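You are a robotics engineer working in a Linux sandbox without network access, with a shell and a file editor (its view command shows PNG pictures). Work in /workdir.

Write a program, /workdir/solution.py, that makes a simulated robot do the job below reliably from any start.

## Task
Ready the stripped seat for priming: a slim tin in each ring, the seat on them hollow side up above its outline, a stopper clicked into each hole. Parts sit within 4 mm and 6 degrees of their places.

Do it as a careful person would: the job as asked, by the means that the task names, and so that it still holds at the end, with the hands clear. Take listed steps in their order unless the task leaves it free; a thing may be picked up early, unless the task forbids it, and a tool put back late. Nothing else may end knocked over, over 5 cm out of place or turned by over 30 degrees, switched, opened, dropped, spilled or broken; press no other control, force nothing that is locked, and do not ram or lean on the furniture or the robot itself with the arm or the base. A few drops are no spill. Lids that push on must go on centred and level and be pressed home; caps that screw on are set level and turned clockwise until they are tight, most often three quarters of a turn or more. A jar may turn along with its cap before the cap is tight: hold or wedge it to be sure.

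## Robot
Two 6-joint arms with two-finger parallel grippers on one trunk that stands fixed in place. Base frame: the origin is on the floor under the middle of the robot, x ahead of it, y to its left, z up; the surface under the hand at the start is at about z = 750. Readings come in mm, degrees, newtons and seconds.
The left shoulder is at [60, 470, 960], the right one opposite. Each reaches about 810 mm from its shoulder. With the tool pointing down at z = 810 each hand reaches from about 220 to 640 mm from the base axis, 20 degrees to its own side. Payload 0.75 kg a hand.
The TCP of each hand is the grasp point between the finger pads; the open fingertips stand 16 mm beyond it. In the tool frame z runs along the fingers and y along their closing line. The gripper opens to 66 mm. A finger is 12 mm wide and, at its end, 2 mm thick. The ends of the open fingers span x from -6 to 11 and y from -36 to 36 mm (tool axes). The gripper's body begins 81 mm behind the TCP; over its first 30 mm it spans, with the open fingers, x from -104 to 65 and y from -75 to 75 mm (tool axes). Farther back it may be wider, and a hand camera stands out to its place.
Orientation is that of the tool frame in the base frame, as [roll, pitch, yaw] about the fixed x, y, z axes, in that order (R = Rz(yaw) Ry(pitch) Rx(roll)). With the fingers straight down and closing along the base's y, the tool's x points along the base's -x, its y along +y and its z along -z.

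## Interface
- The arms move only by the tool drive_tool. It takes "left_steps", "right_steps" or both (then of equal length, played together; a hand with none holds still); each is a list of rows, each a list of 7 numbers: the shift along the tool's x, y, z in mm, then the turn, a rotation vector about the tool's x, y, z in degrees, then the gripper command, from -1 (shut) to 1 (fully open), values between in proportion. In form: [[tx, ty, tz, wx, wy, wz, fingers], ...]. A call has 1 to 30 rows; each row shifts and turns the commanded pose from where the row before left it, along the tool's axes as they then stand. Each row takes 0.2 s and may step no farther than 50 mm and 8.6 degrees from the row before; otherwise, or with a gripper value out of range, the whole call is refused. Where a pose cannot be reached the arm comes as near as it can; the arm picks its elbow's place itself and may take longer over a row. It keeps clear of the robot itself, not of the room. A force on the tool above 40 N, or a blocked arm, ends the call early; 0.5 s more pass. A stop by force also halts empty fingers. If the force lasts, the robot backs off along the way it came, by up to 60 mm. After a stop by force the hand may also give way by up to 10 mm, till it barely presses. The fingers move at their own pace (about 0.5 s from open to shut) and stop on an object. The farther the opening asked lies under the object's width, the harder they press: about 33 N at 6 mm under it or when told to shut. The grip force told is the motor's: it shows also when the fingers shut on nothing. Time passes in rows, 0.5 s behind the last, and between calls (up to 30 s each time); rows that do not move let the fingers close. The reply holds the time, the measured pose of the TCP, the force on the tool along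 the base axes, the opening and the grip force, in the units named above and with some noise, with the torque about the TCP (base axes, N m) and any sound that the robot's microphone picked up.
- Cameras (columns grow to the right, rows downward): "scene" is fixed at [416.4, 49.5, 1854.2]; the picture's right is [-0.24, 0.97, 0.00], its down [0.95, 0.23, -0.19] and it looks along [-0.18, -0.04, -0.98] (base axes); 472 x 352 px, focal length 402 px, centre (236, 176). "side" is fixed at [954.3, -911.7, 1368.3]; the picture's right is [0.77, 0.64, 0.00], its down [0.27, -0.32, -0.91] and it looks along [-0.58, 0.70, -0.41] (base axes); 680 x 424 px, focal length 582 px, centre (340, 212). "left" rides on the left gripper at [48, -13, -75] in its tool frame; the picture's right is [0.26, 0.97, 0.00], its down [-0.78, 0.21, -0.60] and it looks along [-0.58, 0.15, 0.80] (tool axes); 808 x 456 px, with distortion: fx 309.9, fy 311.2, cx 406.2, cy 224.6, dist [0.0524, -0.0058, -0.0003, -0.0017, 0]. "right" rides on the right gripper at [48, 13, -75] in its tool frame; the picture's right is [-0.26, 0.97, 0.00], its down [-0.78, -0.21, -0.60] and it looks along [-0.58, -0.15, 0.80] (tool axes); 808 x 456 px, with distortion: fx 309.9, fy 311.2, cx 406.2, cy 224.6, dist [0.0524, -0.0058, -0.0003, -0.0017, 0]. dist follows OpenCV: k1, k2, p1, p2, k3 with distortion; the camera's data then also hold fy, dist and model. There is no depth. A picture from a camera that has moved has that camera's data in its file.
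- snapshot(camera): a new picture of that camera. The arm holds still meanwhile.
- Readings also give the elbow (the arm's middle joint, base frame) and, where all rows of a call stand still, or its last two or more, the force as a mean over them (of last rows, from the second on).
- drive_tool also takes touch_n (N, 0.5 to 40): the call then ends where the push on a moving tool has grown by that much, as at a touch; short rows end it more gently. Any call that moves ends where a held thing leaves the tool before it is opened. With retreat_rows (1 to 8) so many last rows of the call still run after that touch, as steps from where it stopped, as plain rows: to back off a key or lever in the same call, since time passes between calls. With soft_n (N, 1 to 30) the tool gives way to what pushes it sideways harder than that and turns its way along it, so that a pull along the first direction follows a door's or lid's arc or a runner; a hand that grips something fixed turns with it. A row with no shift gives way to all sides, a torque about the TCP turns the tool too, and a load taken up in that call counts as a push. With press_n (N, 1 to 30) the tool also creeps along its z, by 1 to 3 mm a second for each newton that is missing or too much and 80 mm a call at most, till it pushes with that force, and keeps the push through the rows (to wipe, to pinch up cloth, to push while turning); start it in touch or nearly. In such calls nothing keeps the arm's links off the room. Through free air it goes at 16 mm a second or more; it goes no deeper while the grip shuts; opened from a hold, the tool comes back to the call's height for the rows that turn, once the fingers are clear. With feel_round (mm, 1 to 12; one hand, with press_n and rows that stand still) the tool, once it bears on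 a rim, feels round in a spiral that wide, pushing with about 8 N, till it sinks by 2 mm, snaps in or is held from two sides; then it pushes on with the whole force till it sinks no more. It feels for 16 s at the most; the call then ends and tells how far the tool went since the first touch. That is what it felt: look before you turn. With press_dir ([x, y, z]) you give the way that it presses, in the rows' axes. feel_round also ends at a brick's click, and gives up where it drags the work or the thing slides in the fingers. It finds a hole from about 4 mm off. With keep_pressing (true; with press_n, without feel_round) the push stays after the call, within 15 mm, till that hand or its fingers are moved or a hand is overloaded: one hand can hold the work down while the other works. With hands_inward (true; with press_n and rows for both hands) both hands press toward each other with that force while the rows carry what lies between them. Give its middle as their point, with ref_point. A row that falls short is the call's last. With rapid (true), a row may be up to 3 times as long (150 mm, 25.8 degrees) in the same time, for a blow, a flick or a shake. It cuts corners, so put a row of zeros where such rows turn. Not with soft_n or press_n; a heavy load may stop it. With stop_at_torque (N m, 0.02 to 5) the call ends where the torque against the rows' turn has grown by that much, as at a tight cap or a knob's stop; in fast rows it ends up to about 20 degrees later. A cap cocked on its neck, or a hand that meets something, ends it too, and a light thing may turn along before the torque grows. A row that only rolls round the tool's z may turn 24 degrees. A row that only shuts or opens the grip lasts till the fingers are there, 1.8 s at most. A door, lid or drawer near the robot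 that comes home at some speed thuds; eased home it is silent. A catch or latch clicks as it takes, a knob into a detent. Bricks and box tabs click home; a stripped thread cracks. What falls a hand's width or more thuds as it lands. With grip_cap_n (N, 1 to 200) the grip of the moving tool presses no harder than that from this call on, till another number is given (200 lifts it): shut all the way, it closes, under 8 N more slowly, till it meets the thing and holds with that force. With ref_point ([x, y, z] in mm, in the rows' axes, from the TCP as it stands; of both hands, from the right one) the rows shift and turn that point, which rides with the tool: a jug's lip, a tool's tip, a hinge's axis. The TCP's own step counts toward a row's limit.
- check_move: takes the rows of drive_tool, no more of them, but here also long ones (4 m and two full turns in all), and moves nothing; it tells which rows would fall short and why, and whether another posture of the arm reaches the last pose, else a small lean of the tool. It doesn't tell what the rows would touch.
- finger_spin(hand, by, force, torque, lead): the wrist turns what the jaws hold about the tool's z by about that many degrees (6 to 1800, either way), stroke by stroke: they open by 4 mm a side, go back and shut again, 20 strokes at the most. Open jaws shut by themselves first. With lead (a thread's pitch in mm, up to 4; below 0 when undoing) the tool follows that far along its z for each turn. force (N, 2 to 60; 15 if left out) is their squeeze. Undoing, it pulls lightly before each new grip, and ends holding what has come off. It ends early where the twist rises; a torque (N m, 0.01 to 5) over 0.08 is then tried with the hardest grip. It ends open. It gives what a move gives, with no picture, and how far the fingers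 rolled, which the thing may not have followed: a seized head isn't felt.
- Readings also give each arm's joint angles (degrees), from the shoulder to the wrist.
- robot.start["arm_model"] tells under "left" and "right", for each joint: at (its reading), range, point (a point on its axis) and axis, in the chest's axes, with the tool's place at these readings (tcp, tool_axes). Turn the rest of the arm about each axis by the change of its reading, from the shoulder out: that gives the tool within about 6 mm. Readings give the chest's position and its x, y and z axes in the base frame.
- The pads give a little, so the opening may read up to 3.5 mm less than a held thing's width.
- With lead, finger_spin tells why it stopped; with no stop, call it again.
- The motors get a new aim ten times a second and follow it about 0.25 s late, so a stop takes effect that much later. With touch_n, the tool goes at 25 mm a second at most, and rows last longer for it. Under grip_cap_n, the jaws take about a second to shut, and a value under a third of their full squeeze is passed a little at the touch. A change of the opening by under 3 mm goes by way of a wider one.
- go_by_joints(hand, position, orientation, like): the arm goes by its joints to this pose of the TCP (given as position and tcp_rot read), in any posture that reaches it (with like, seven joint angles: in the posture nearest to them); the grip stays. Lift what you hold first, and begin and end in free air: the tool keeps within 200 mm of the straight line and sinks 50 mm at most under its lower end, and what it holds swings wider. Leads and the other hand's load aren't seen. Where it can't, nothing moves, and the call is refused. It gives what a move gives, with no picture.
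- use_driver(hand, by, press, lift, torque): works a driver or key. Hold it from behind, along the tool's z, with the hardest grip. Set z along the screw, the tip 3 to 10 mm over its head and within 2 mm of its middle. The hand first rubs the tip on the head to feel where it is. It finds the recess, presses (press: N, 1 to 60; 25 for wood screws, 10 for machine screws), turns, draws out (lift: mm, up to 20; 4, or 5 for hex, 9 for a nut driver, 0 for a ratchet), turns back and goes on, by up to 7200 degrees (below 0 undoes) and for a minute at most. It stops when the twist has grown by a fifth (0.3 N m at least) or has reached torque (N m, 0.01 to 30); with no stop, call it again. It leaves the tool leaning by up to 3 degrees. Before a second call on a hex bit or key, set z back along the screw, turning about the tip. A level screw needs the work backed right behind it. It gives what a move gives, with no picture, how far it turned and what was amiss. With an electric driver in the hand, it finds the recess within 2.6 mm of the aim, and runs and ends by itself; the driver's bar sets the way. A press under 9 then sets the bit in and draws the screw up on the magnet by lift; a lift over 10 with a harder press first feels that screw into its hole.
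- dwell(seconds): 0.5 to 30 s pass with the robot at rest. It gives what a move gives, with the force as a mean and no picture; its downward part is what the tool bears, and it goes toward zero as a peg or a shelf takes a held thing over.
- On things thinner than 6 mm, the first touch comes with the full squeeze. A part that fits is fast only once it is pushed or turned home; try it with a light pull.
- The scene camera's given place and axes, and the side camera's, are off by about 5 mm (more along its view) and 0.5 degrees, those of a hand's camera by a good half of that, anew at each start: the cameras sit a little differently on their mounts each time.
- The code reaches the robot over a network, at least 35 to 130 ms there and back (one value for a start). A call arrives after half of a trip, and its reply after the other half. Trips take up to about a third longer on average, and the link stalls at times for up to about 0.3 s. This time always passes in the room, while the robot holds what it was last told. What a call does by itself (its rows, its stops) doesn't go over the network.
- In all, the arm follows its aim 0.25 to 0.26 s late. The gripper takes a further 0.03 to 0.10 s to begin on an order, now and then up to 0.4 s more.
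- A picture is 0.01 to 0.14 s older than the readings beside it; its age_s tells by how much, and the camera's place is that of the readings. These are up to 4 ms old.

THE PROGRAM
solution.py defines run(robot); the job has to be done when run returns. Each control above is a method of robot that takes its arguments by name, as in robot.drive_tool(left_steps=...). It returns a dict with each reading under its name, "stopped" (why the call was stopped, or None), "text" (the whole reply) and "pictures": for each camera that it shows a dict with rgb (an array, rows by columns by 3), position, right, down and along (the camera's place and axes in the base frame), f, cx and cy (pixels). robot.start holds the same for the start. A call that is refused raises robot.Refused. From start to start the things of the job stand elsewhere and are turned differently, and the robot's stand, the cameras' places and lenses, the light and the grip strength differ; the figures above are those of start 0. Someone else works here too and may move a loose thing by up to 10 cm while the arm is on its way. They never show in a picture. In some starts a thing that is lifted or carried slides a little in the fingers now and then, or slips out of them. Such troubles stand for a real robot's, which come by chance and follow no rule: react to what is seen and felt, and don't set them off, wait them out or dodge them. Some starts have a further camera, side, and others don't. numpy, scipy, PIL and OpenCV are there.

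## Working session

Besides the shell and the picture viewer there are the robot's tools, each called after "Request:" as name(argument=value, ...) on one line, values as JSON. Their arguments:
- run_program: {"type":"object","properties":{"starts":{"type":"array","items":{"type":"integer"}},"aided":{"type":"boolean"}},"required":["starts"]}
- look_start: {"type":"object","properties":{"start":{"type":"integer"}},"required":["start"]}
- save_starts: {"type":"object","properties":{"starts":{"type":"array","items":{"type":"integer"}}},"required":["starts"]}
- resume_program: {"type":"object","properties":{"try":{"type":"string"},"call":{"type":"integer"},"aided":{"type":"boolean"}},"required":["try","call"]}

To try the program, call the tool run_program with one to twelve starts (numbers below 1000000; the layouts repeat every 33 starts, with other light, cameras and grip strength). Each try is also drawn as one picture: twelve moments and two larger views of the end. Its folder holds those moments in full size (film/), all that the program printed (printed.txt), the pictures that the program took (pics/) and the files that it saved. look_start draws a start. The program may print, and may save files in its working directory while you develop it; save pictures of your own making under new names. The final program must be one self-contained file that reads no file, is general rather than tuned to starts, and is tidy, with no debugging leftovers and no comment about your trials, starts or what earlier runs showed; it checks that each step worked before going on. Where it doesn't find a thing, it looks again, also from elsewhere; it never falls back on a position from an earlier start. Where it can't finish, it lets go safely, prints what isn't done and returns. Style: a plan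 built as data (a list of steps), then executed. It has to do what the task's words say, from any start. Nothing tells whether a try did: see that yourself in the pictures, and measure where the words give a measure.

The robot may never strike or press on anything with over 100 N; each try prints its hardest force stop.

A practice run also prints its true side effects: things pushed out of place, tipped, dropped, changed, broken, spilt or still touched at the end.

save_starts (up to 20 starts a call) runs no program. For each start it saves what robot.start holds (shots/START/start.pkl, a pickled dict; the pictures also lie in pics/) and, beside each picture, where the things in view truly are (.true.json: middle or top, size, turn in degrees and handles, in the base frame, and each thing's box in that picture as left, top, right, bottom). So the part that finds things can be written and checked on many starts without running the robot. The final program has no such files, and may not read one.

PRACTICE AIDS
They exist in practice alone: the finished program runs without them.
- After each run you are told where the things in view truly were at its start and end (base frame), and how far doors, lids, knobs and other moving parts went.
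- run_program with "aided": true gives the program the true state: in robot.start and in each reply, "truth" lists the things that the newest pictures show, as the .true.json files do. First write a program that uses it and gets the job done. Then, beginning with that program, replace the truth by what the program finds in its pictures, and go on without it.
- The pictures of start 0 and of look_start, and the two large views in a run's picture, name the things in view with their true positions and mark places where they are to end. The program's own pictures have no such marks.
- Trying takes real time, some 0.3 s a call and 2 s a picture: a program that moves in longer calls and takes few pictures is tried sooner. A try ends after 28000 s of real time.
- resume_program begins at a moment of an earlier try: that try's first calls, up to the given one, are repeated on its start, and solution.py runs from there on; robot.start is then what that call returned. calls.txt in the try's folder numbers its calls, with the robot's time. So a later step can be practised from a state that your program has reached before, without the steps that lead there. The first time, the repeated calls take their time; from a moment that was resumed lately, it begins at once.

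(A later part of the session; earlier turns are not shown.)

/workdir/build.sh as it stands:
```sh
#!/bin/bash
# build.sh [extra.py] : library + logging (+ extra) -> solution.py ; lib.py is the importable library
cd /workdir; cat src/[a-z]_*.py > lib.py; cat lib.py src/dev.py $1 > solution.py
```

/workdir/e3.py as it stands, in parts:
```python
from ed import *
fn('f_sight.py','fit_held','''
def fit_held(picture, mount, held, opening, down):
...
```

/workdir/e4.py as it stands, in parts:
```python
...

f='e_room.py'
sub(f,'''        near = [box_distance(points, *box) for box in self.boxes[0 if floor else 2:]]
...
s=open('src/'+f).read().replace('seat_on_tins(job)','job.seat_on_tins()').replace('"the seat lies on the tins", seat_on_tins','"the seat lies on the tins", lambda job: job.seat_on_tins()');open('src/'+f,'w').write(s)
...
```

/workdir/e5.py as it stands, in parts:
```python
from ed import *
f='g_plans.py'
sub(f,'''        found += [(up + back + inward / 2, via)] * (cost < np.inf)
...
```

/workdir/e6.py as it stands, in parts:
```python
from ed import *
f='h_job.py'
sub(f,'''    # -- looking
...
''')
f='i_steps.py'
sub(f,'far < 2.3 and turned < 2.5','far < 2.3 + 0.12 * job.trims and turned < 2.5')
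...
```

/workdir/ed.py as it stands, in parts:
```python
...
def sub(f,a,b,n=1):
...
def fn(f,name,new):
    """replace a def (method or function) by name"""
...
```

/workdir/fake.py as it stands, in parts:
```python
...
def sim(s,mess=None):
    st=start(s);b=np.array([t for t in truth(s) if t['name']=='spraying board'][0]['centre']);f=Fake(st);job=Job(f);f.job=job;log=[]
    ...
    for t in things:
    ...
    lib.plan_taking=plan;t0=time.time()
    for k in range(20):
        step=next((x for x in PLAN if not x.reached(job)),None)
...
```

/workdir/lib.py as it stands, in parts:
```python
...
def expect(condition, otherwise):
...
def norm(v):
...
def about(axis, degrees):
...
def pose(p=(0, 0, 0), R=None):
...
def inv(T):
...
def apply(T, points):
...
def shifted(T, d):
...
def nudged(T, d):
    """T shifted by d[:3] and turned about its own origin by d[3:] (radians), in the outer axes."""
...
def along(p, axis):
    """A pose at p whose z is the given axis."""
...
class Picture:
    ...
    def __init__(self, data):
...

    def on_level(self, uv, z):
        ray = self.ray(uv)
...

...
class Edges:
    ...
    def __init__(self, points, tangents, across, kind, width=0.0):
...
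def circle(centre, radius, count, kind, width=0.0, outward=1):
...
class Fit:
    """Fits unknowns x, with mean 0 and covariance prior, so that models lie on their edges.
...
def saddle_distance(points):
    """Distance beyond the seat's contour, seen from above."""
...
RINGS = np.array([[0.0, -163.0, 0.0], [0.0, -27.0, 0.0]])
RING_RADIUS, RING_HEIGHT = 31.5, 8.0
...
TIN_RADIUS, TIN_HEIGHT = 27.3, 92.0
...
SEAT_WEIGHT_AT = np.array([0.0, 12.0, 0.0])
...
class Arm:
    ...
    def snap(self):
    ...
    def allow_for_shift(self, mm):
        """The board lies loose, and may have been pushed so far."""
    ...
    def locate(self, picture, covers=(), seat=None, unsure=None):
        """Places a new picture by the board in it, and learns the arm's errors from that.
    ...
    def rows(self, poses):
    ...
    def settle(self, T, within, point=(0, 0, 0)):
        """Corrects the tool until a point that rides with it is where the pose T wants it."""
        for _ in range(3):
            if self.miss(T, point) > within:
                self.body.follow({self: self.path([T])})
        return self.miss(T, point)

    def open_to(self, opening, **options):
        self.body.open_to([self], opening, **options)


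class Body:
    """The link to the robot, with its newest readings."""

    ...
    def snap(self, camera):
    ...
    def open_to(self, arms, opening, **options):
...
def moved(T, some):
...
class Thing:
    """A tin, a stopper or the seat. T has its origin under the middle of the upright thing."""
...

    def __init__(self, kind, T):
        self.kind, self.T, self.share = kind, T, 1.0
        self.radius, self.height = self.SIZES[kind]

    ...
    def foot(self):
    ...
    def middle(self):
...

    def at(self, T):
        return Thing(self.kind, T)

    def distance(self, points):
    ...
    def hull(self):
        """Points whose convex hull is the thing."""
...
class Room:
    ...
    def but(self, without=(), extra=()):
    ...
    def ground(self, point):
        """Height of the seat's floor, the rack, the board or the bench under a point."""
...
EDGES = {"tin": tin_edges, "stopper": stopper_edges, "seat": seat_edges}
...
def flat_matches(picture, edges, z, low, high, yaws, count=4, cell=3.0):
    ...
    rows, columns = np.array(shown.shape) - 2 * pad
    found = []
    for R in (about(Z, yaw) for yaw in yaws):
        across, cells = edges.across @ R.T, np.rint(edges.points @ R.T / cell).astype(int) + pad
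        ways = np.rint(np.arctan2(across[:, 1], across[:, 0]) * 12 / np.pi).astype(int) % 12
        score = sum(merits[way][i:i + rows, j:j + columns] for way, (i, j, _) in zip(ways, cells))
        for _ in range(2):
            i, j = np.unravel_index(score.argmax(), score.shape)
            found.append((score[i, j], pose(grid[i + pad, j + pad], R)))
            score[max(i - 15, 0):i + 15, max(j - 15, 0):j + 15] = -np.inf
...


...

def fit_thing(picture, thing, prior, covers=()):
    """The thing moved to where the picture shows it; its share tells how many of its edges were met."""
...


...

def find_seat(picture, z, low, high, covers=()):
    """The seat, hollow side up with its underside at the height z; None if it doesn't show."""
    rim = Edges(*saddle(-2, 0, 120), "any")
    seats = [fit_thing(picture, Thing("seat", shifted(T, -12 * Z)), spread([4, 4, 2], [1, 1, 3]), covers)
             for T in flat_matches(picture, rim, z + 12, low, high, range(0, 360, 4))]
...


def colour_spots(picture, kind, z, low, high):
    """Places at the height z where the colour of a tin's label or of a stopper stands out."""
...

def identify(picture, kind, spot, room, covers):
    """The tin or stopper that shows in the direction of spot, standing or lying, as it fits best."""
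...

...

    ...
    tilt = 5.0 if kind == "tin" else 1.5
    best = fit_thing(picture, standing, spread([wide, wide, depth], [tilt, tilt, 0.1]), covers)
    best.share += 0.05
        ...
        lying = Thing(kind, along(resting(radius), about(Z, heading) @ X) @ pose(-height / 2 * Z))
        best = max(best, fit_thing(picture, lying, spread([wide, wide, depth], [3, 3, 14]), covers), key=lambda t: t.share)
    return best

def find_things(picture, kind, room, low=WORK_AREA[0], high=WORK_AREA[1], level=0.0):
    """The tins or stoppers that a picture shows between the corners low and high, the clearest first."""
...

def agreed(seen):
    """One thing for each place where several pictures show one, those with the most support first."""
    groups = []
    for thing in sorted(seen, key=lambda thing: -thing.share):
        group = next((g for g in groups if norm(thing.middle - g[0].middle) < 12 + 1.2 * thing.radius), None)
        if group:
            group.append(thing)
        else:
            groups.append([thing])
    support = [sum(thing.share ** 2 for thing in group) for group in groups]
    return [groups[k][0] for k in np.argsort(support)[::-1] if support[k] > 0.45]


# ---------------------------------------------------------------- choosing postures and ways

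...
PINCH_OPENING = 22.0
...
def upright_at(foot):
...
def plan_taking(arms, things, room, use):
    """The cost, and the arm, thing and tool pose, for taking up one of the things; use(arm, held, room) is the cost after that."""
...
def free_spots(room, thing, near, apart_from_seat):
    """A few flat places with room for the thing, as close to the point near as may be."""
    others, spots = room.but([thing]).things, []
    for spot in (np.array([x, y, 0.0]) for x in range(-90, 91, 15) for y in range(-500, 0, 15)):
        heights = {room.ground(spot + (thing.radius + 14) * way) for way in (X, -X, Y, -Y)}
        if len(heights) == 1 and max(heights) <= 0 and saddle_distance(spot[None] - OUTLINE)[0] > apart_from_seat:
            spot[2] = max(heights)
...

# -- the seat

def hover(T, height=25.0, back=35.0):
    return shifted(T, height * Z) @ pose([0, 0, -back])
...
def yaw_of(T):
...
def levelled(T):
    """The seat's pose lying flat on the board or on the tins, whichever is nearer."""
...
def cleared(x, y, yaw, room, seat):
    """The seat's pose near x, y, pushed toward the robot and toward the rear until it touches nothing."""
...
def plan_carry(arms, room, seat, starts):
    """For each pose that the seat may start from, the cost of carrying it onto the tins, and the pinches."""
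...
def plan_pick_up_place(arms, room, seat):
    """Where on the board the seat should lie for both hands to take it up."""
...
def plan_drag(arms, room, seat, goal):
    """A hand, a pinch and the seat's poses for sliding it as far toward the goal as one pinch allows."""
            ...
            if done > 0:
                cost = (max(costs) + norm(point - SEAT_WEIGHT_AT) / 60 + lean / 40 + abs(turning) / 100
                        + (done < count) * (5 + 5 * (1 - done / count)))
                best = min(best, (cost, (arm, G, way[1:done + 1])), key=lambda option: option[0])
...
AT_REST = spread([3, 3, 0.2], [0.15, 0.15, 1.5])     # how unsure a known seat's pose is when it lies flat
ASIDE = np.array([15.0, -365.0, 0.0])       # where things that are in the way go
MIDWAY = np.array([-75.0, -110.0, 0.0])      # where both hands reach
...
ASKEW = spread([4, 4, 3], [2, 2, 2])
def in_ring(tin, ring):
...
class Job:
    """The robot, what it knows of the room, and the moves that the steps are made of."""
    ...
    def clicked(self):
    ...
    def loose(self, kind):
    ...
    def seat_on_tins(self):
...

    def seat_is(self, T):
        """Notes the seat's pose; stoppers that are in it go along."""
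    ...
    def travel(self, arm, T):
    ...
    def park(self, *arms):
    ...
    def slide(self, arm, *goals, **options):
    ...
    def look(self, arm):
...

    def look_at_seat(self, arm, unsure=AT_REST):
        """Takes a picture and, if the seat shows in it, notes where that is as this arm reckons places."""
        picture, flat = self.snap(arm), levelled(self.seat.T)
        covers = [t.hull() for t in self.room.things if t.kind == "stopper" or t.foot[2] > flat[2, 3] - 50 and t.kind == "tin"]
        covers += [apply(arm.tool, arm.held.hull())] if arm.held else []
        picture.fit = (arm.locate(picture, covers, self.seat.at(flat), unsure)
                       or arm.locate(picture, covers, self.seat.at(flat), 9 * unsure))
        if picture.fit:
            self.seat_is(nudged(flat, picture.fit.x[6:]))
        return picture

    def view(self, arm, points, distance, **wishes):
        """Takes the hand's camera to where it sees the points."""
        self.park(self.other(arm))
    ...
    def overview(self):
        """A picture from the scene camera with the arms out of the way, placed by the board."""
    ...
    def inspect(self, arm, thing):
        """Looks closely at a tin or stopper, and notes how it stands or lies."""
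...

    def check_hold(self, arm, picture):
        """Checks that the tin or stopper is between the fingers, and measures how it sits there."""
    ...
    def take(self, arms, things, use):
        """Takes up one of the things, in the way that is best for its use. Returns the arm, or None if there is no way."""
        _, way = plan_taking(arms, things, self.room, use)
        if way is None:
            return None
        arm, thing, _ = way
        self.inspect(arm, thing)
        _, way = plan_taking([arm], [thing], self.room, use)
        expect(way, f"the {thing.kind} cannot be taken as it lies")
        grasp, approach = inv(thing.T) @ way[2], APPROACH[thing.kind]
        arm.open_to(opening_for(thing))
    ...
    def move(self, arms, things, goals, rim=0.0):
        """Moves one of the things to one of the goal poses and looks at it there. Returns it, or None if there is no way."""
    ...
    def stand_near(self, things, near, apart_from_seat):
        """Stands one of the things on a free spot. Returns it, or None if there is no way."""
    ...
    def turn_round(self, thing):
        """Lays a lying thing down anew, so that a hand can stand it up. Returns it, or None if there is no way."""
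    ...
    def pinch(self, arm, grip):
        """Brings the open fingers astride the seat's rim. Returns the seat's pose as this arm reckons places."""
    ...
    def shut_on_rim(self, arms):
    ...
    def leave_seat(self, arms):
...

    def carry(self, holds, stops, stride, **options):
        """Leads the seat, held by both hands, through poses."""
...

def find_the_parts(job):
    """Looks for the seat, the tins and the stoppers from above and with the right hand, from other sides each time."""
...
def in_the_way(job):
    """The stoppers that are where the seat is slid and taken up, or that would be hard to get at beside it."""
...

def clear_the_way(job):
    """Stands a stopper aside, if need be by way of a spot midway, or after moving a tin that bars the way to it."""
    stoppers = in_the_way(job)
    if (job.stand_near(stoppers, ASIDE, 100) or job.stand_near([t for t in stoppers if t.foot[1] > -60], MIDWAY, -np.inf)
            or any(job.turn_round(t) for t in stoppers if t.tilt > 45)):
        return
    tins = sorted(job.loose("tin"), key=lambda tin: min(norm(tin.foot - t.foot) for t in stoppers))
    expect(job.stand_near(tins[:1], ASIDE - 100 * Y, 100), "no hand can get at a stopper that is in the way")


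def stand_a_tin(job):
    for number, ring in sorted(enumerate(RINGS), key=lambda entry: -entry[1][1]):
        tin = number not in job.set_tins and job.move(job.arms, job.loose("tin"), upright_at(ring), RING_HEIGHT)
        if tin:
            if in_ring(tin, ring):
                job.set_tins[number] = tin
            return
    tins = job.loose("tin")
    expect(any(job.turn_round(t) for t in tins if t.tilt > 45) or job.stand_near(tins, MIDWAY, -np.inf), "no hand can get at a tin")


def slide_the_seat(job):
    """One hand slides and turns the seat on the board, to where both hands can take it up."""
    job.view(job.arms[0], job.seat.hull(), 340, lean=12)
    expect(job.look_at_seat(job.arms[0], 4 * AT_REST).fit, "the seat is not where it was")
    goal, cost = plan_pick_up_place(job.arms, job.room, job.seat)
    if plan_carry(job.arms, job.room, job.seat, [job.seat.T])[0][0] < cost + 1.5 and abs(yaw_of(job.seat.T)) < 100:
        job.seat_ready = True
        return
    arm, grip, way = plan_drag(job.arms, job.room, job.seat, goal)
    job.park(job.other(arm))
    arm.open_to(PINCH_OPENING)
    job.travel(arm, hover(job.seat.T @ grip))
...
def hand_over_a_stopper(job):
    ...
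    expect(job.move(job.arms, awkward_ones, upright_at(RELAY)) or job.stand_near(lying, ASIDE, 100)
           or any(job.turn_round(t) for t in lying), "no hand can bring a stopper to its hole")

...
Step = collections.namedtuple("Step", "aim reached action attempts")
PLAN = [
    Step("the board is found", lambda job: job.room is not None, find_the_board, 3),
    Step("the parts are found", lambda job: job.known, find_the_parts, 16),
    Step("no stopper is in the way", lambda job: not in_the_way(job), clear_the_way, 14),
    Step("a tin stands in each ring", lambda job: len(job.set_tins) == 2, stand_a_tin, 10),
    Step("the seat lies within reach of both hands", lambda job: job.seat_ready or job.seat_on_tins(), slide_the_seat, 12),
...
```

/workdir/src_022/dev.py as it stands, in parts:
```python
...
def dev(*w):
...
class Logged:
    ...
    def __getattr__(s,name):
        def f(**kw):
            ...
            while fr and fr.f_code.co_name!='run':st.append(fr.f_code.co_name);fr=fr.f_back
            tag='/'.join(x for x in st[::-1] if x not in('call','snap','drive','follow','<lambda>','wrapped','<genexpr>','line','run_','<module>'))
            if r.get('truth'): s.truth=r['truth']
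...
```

View /workdir/v/a.png

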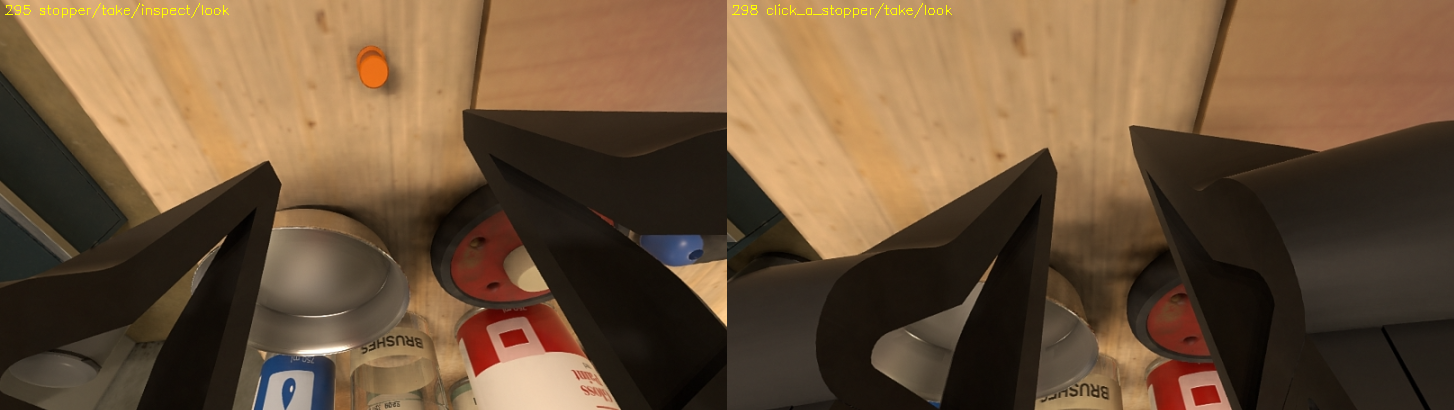

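```bash
cd /workdir; cat > e7.py <<'E'
from ed import *
sub('g_plans.py','''        heights = {room.ground(spot + (thing.radius + 14) * way) for way in (X, -X, Y, -Y)}
''','''        heights = {room.ground(point) for point in spot + around}
''')
sub('g_plans.py','''    others, spots = room.but([thing]).things, []
''','''    others, spots, around = room.but([thing]).things, [], circle(0 * Z, thing.radius + 12, 16, "any").points
''')
sub('g_plans.py','''cost = (max(costs) + norm(point - SEAT_WEIGHT_AT) / 60 + lean / 40 + abs(turning) / 100
''','''cost = (max(costs) + norm(point - SEAT_WEIGHT_AT) / 60 + apply(seat.T, point)[2] / 10 + lean / 40 + abs(turning) / 100
''')
fn('f_sight.py','agreed','''
def agreed(seen):
    """One thing for each place where the pictures show one, the best supported first; its share is that support."""
    groups = []
    for thing in sorted(seen, key=lambda thing: -thing.share):
        group = next((g for g in groups if norm(thing.middle - g[0].middle) < 12 + 1.2 * thing.radius), None)
        if group:
            group.append(thing)
        else:
            groups.append([thing])
    for group in groups:
        group[0].share = sum(thing.share ** 2 for thing in group)
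    return sorted((group[0] for group in groups), key=lambda thing: -thing.share)
''')
sub('h_job.py','''    def seat_is(self, T):''','''    def seat_astray(self):
        """Whether the seat is propped up on something, or lies on the board over a ring."""
        over_ring = saddle_distance(apply(inv(self.seat.T), RINGS)).min() < RING_RADIUS + 2
        return self.seat.tilt > 5 or over_ring and not self.seat_on_tins()

    def seat_is(self, T):''')
fn('h_job.py','look_at_seat','''
    def look_at_seat(self, arm, unsure=AT_REST):
        """Takes a picture and, if the seat shows in it, notes where that is as this arm reckons places."""
        picture = self.snap(arm)
        start, unsure = (self.seat.T, ASKEW) if self.seat_astray() else (levelled(self.seat.T), unsure)
        covers = [t.hull() for t in self.room.things if t.kind == "stopper" or t.foot[2] > start[2, 3] - 50 and t.kind == "tin"]
        covers += [apply(arm.tool, arm.held.hull())] if arm.held else []
        picture.fit = (arm.locate(picture, covers, self.seat.at(start), unsure)
                       or arm.locate(picture, covers, self.seat.at(start), 9 * unsure))
        if picture.fit:
            self.seat_is(nudged(start, picture.fit.x[6:]))
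        return picture
''')
sub('h_job.py','''    def check_hold(self''','''    def confirm(self, thing):
        """Whether a tin or stopper is really there; one that was seen but faintly, or lying, is looked at closely."""
        if thing.share > 0.85 and thing.tilt < 45:
            return True
        with contextlib.suppress(Trouble):
            self.inspect(self.arms[int(thing.middle[1] < 0)], thing)
            return True
        return False

    def check_hold(self''')
sub('h_job.py','''        _, way = plan_taking(arms, things, self.room, use)
        if way is None:
            return None
        arm, thing, _ = way
        self.inspect(arm, thing)
        _, way = plan_taking([arm], [thing], self.room, use)
        expect(way, f"the {thing.kind} cannot be taken as it lies")
''','''        for _ in range(3):
            _, way = plan_taking(arms, things, self.room, use)
            if way is None:
                return None
            arm, thing, _ = way
            self.inspect(arm, thing)
            _, way = plan_taking([arm], [thing], self.room, use)
            if way:
                break
        expect(way, f"the {thing.kind} cannot be taken as it lies")
''')
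sub('h_job.py','''    # -- the seat

''','''    def make_room(self, things):
        """Moves away the nearest of what crowds the things. Returns whether anything was moved."""
        fixed = [*things, *self.clicked.values()] + [self.seat, *self.set_tins.values()] * bool(self.seat_on_tins())
        crowded = np.vstack([thing.hull() for thing in things])
        gaps = {other: other.distance(crowded).min() for other in self.room.things if other not in fixed}
        away = max((ASIDE - 110 * Y, ASIDE + 90 * Y), key=lambda spot: cdist([spot], crowded).min())
        for other in sorted(gaps, key=gaps.get):
            if other is self.seat and gaps[other] < 45:
                self.pull_seat_clear()
                return True
            if other is not self.seat and gaps[other] < 5 * other.radius and self.stand_near([other], away, 100):
                self.set_tins = {number: tin for number, tin in self.set_tins.items() if tin is not other}
                return True
        return False

    # -- the seat

''')
sub('h_job.py','''    def carry(self, holds''','''    def drag_seat(self, goal):
        """One hand slides and turns the seat on the board, as far toward the goal as one pinch allows."""
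        arm, grip, way = plan_drag(self.arms, self.room, self.seat, goal)
        self.park(self.other(arm))
        arm.open_to(PINCH_OPENING)
        self.travel(arm, hover(self.seat.T @ grip))
        self.pinch(arm, grip)
        self.shut_on_rim([arm])
        self.slide(arm, *[shifted(S @ grip, Z) for S in way], stride=15, twist=5, free=False)
        self.seat_is(arm.tool @ inv(grip))
        self.leave_seat([arm])

    def pull_seat_clear(self):
        """Draws the seat back along the board, off the rings and whatever else it lies on or against."""
        self.view(self.arms[0], self.seat.hull(), 340, lean=12)
        self.look_at_seat(self.arms[0], 4 * AT_REST)
        y = np.clip(apply(self.seat.T, SEAT_WEIGHT_AT)[1] + 80, 215, 300)
        self.known = False
        self.drag_seat(cleared(-20, y, yaw_of(self.seat.T), self.room, self.seat))

    def carry(self, holds''')
fn('i_steps.py','find_the_parts','''
def find_the_seat(job, above):
    """Notes where the seat lies, from the picture from above or else with the left hand."""
    seats = [find_seat(above, 0, (-150, -120), (130, 500))] + [find_seat(above, TIN_HEIGHT, (-60, -160), (60, 0))] * (len(job.set_tins) == 2)
    seats = [seat for seat in seats if seat]
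    dev("seats", [(t.foot, t.tilt, t.share) for t in seats])
    if not seats or job.surveys > 1 and job.seat_ready:
        job.view(job.arms[0], [0, 110 * (job.surveys % 3), 0], 360, lean=12)
        seats += [seat for seat in [find_seat(job.look(job.arms[0]), 0, (-150, -120), (130, 500))] if seat]
    expect(seats, "the seat is not in sight")
    T = levelled(max(seats, key=lambda seat: seat.share).T)
    if job.seat is None:
        job.seat = Thing("seat", T)
        job.room.things.append(job.seat)
    job.seat_is(T)
    job.seat_ready = job.seat_measured = False
    if not job.seat_on_tins():
        job.set_tins = {}


def find_the_parts(job):
    """Looks for the seat, the tins and the stoppers from above and with the hands, from other sides each time."""
    job.surveys += 1
    for arm in job.arms:
        arm.allow_for_shift(3.0)
    pictures, side = [job.overview()], job.surveys % 3 - 1
    find_the_seat(job, pictures[0])
    for y in (-480, -290, -80) + (160,) * (job.surveys > 2):
        arm = job.arms[y < 0]
        job.view(arm, [0, y, 20], 340, lean=(24, 12, 36)[side], yaw=(0, 35, -35)[side])
        pictures.append(job.look(arm))
    for kind, wanted in (("tin", 2 - len(job.set_tins)), ("stopper", 3 - len(job.clicked))):
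        seen = [thing for picture in pictures for thing in find_things(picture, kind, job.room)] if wanted else []
        if job.seat_on_tins() and wanted:
            seen += [thing for picture in pictures for thing in find_things(picture, kind, job.room, (-110, -260), (110, 90), TIN_HEIGHT)]
        former, found = job.loose(kind), job.room.but(job.loose(kind)).things
        for thing in agreed(seen)[:6] + [thing.at(thing.T, 0) for thing in former]:
            if wanted and thing.apart_from(found) and job.confirm(thing) and thing.apart_from(found):
                found.append(thing)
                job.room.things.append(thing)
                wanted -= 1
        job.room.things = found
        expect(not wanted or job.seat_astray(), f"a {kind} is not in sight")
    for number, ring in enumerate(RINGS):
        for tin in job.loose("tin"):
            if norm((tin.foot - ring)[:2]) < 20 and not job.seat_astray():
                job.inspect(job.arms[1], tin)
                if in_ring(tin, ring):
                    job.set_tins[number] = tin
    job.known = True
''')
sub('e_room.py','''    def __init__(self, kind, T):
        self.kind, self.T, self.share = kind, T, 1.0''','''    def __init__(self, kind, T, share=1.0):
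        self.kind, self.T, self.share = kind, T, share''')
sub('e_room.py','''    def at(self, T):
        return Thing(self.kind, T)
''','''    def at(self, T, share=1.0):
        return Thing(self.kind, T, share)

    def apart_from(self, things):
        """Whether none of the things can be this very one."""
        return all(other.kind != self.kind or norm(other.middle - self.middle) > 1.8 * self.radius for other in things)
''')
sub('f_sight.py','''    found = []
    for spot in colour_spots(picture, kind, level + Thing.SIZES[kind][1] / 2.5, low, high):
        thing = identify(picture, kind, spot, room, [])
        found.append(thing)
    kept = []
    for thing in sorted(found, key=lambda thing: -thing.share):
        if thing.share > 0.4 and all(norm(thing.middle - other.middle) > 1.6 * thing.radius for other in kept):
''','''    found = [identify(picture, kind, spot, room) for spot in colour_spots(picture, kind, level + Thing.SIZES[kind][1] / 2.5, low, high)]
    kept = []
    for thing in sorted(found, key=lambda thing: -thing.share):
        if thing.share > 0.4 and thing.apart_from(kept):
''')
sub('f_sight.py','def identify(picture, kind, spot, room, covers):','def identify(picture, kind, spot, room):')
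sub('f_sight.py','[tilt, tilt, 0.1]), covers)','[tilt, tilt, 0.1]))')
sub('f_sight.py','[3, 3, 14]), covers)','[3, 3, 14]))')
sub('f_sight.py','def find_seat(picture, z, low, high, covers=()):','def find_seat(picture, z, low, high):')
sub('f_sight.py','[1, 1, 3]), covers)','[1, 1, 3]))')
fn('f_sight.py','fit_thing','''
def fit_thing(picture, thing, prior):
    """The thing moved to where the picture shows it; its share tells how many of its edges were met."""
    centre = thing.height / 2 * Z
    start = thing.T @ pose(centre)
    fit = Fit([(picture, EDGES[thing.kind], lambda x: inv(picture.T) @ nudged(start, x) @ pose(-centre), None)], prior)
    return thing.at(nudged(start, fit.x) @ pose(-centre), fit.found[0] / (fit.found[0] / max(fit.share[0], 1e-6) + 6))
''')
fn('b_pictures.py','ray','');fn('b_pictures.py','on_level','')
fn('i_steps.py','clear_the_way','''
def clear_the_way(job):
    """Stands a stopper aside, if need be by way of a spot midway, or after moving what bars the way to it."""
    stoppers = in_the_way(job)
    expect(job.stand_near(stoppers, ASIDE, 100) or job.stand_near([t for t in stoppers if t.foot[1] > -60], MIDWAY, -np.inf)
           or any(job.turn_round(t) for t in stoppers if t.tilt > 45) or job.make_room(stoppers),
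           "no hand can get at a stopper that is in the way")
''')
fn('i_steps.py','stand_a_tin','''
def stand_a_tin(job):
    """Stands a tin in a ring, or brings that nearer. One that lies by the rings comes first: the other would hem it in."""
    tins = [t for t in job.loose("tin") if t.tilt > 45 and t.distance(RINGS).min() < 100] or job.loose("tin")
    for number, ring in sorted(enumerate(RINGS), key=lambda entry: -entry[1][1]):
        tin = number not in job.set_tins and job.move(job.arms, tins, upright_at(ring), RING_HEIGHT)
        if tin:
            if in_ring(tin, ring):
                job.set_tins[number] = tin
            return
    lying = [t for t in tins if t.tilt > 45]
    expect(job.stand_near(lying, ASIDE, 60) or any(job.turn_round(t) for t in lying)
           or job.stand_near([t for t in tins if norm(t.foot - MIDWAY) > 50], MIDWAY, -np.inf) or job.make_room(tins), "no hand can get at a tin")
''')
fn('i_steps.py','slide_the_seat','''
def slide_the_seat(job):
    """Brings the seat to where both hands can take it up, unless it lies there."""
    job.view(job.arms[0], job.seat.hull(), 340, lean=12)
    expect(job.look_at_seat(job.arms[0], 4 * AT_REST).fit, "the seat is not where it was")
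    goal, cost = plan_pick_up_place(job.arms, job.room, job.seat)
    job.seat_ready = (plan_carry(job.arms, job.room, job.seat, [job.seat.T])[0][0] < cost + 1.5 and abs(yaw_of(job.seat.T)) < 100
                      and job.seat.distance(RINGS).min() > TIN_RADIUS + 8)
    if not job.seat_ready:
        job.drag_seat(goal)
''')
sub('i_steps.py','''           or any(job.turn_round(t) for t in lying), "no hand can bring''','''           or any(job.turn_round(t) for t in lying) or job.make_room(job.loose("stopper")[:1]), "no hand can bring''')
sub('i_steps.py','''    Step("no stopper is in the way"''','''    Step("the seat lies flat and off the rings", lambda job: not job.seat_astray(), Job.pull_seat_clear, 6),
    Step("no stopper is in the way"''')
E
python e7.py; cat > inj.py <<'E'
_drive=Logged.__getattr__
def _get(s,name):
    f=_drive(s,name)
    if name!='drive_tool':return f
    def g(**kw):
        fr=sys._getframe(1);st=[]
        while fr:st.append(fr.f_code.co_name);fr=fr.f_back
        if 'lift_the_seat' in st and 'carry' in st and len(kw.get('left_steps',[]))>12 and not s.__dict__.get('hit'):
            s.hit=1;rng=np.random.default_rng(int(abs(s.start['left_position'][0])*10+abs(s.start['right_position'][1])*1000))
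            n=len(kw['left_steps']);k=int(rng.integers(8,n-4));hand=['left','right'][rng.integers(2)]
            kw={a:[list(r) for r in rows[:k+2]] for a,rows in kw.items()}
            for r in kw[hand+'_steps'][k:]:r[6]=-0.3
            dev('INJECT',hand,k,'of',n);f(**kw)
            r=dict(f(left_steps=[[0,0,0,0,0,0,-1]]*3,right_steps=[[0,0,0,0,0,0,-1]]*3));r['stopped']='injected';return r
        return f(**kw)
    return g
Logged.__getattr__=_get
E
sed -i "s/'<module>'))/'<module>','g'))/" src/dev.py
./build.sh inj.py; grep -n "true_things" -A12 rp.py | head -30; cat > f64.py <<'E'
from fake import *
def mess(things,room):
    things[:]=[Thing('seat',pose([-57,21,0],about(Z,-11.6))),Thing('tin',pose([0,-163,0])),Thing('tin',along([12,-108,27.3],[1,-0.15,0])@pose(-46*Z)),
      Thing('stopper',pose([41,-396,0])),Thing('stopper',pose([46,-341,0])),Thing('stopper',pose([-10,-389,0]))]
import lib
def parts(job):
    job.known=True;job.seat_is(levelled(job.seat.T));job.set_tins={n:t for n,r in enumerate(RINGS) for t in job.room.things if t.kind=='tin' and in_ring(t,r)}
PLAN[1]=PLAN[1]._replace(action=parts)
sim(31,mess)
E
sed -i 's/for k in range(20):/for k in range(30):/' fake.py; python f64.py
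```

```text
20:def true_things(r,b):
21-    out=[]
22-    for t in r.get('truth') or []:
23-        k={'slim tin':'tin','masking stopper':'stopper','stripped seat':'seat'}.get(t['name'])
24-        if k:
25-            h=Thing.SIZES[k][1];th=Thing(k,pose(np.array(t['centre'])-b-[0,0,h/2],about(Z,t['yaw']+90) if k=='seat' else None));th.t=t;out.append(th)
26-    return out
27-def replay(run,skip=lambda r:False):
28-    L=pickle.load(open(f'runs/{run}/log.pkl','rb'));f=Fake(L);body=Body(f)
29-    b=np.array([t for t in L[0][2]['truth'] if t['name']=='spraying board'][0]['centre']);out=[];done=set()
30-    for a in body.arms:a.base=pose(-b)
31-    for e in L:
32-        if e[0]!='snap' or e[1] not in('left','right') or skip(e[2]):continue
--
35:        p=a.snap();p.things=true_things(e[2],b);p.ok=a.locate(p,[t.hull() for t in p.things]);p.tag=e[2]['tag'];p.tool=a.tool;p.mount=a.mount;p.r=e[2];p.name=a.name;p.run=run;p.b=b;out.append(p)
36-    return out
37-def draw(p,items,k=1,crop=None):
38-    im=cv2.resize(np.ascontiguousarray(p.rgb[...,::-1]),None,fx=k,fy=k,interpolation=cv2.INTER_CUBIC)
39-    for pts,col in items:
40-        q=apply(inv(p.T),pts);u=(p.pixels(q)[q[:,2]>5]+0.5)*k-0.5
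41-        for v in u:
42-            if abs(v).max()<1e4:cv2.circle(im,tuple(np.rint(v*4).astype(int)),4 if k>1.5 else 2,col,-1,cv2.LINE_AA,2)
43-    if crop is not None:
44-        c,w,h=crop;u=p.project(np.array(c,float))*k;im=cv2.getRectSubPix(im,(w,h),(float(u[0]),float(u[1])))
45-    return im
46-def ba(model,params,sd,views,prior,rounds=(3.5,2.5,2,2),hid=None):
47-    """views: list of [picture, T(object in board)] ; model(params,eye)->(Edges,visible)"""
31 [472 120] |2 |1 |4 - - - - - - - tR-44:1.4 tR-40:1.6 tR44:1.9 tR39:2.5 - tR40:1.9 tR-49:1.6 tR-49:1.4 tR40:2.8 - - - - tR39:4.1 tR-40:1.6 tR-40:1.8 tR43:2.6 tR39:4.3 tR-44:1.8 tR-44:1.8 - - - tR-40:1.9 tR-40:1.7 tR-40:1.9 tR-44:1.6 tR-44:1.6 tR-44:1.8 tR39:2.5 - tR39:2.4 tR-49:1.6 tR-49:1.4 tR-49:1.2 - - - - tR12:0.2 |4 - - - - - - tR-40:2.3 tR-44:1.7 tR-49:1.5 tR40:2.0 tR39:2.5 - tR39:2.4 tR-49:1.7 tR-49:2.1 - tR27:4.3 |4 tR41:0.9 |4 tR-40:1.2 |5 |5 |6 |8 sR50:3.2 |9 sR50:2.0 |10 sR-0:0.5 |11 |12 64s 1541
```

```bash
cd /workdir; python - <<'E'
from ed import *
sub('i_steps.py','''        job.view(job.arms[0], [0, 110 * (job.surveys % 3), 0], 360, lean=12)''','''        job.view(job.arms[0], [-20, 20, 30] if job.seat_ready else [0, 110 * (job.surveys % 4), 0], 360, lean=12)''')
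E
./build.sh inj.py; python -c "import solution"; cp -r src src_023
```

```text
(no output)
```

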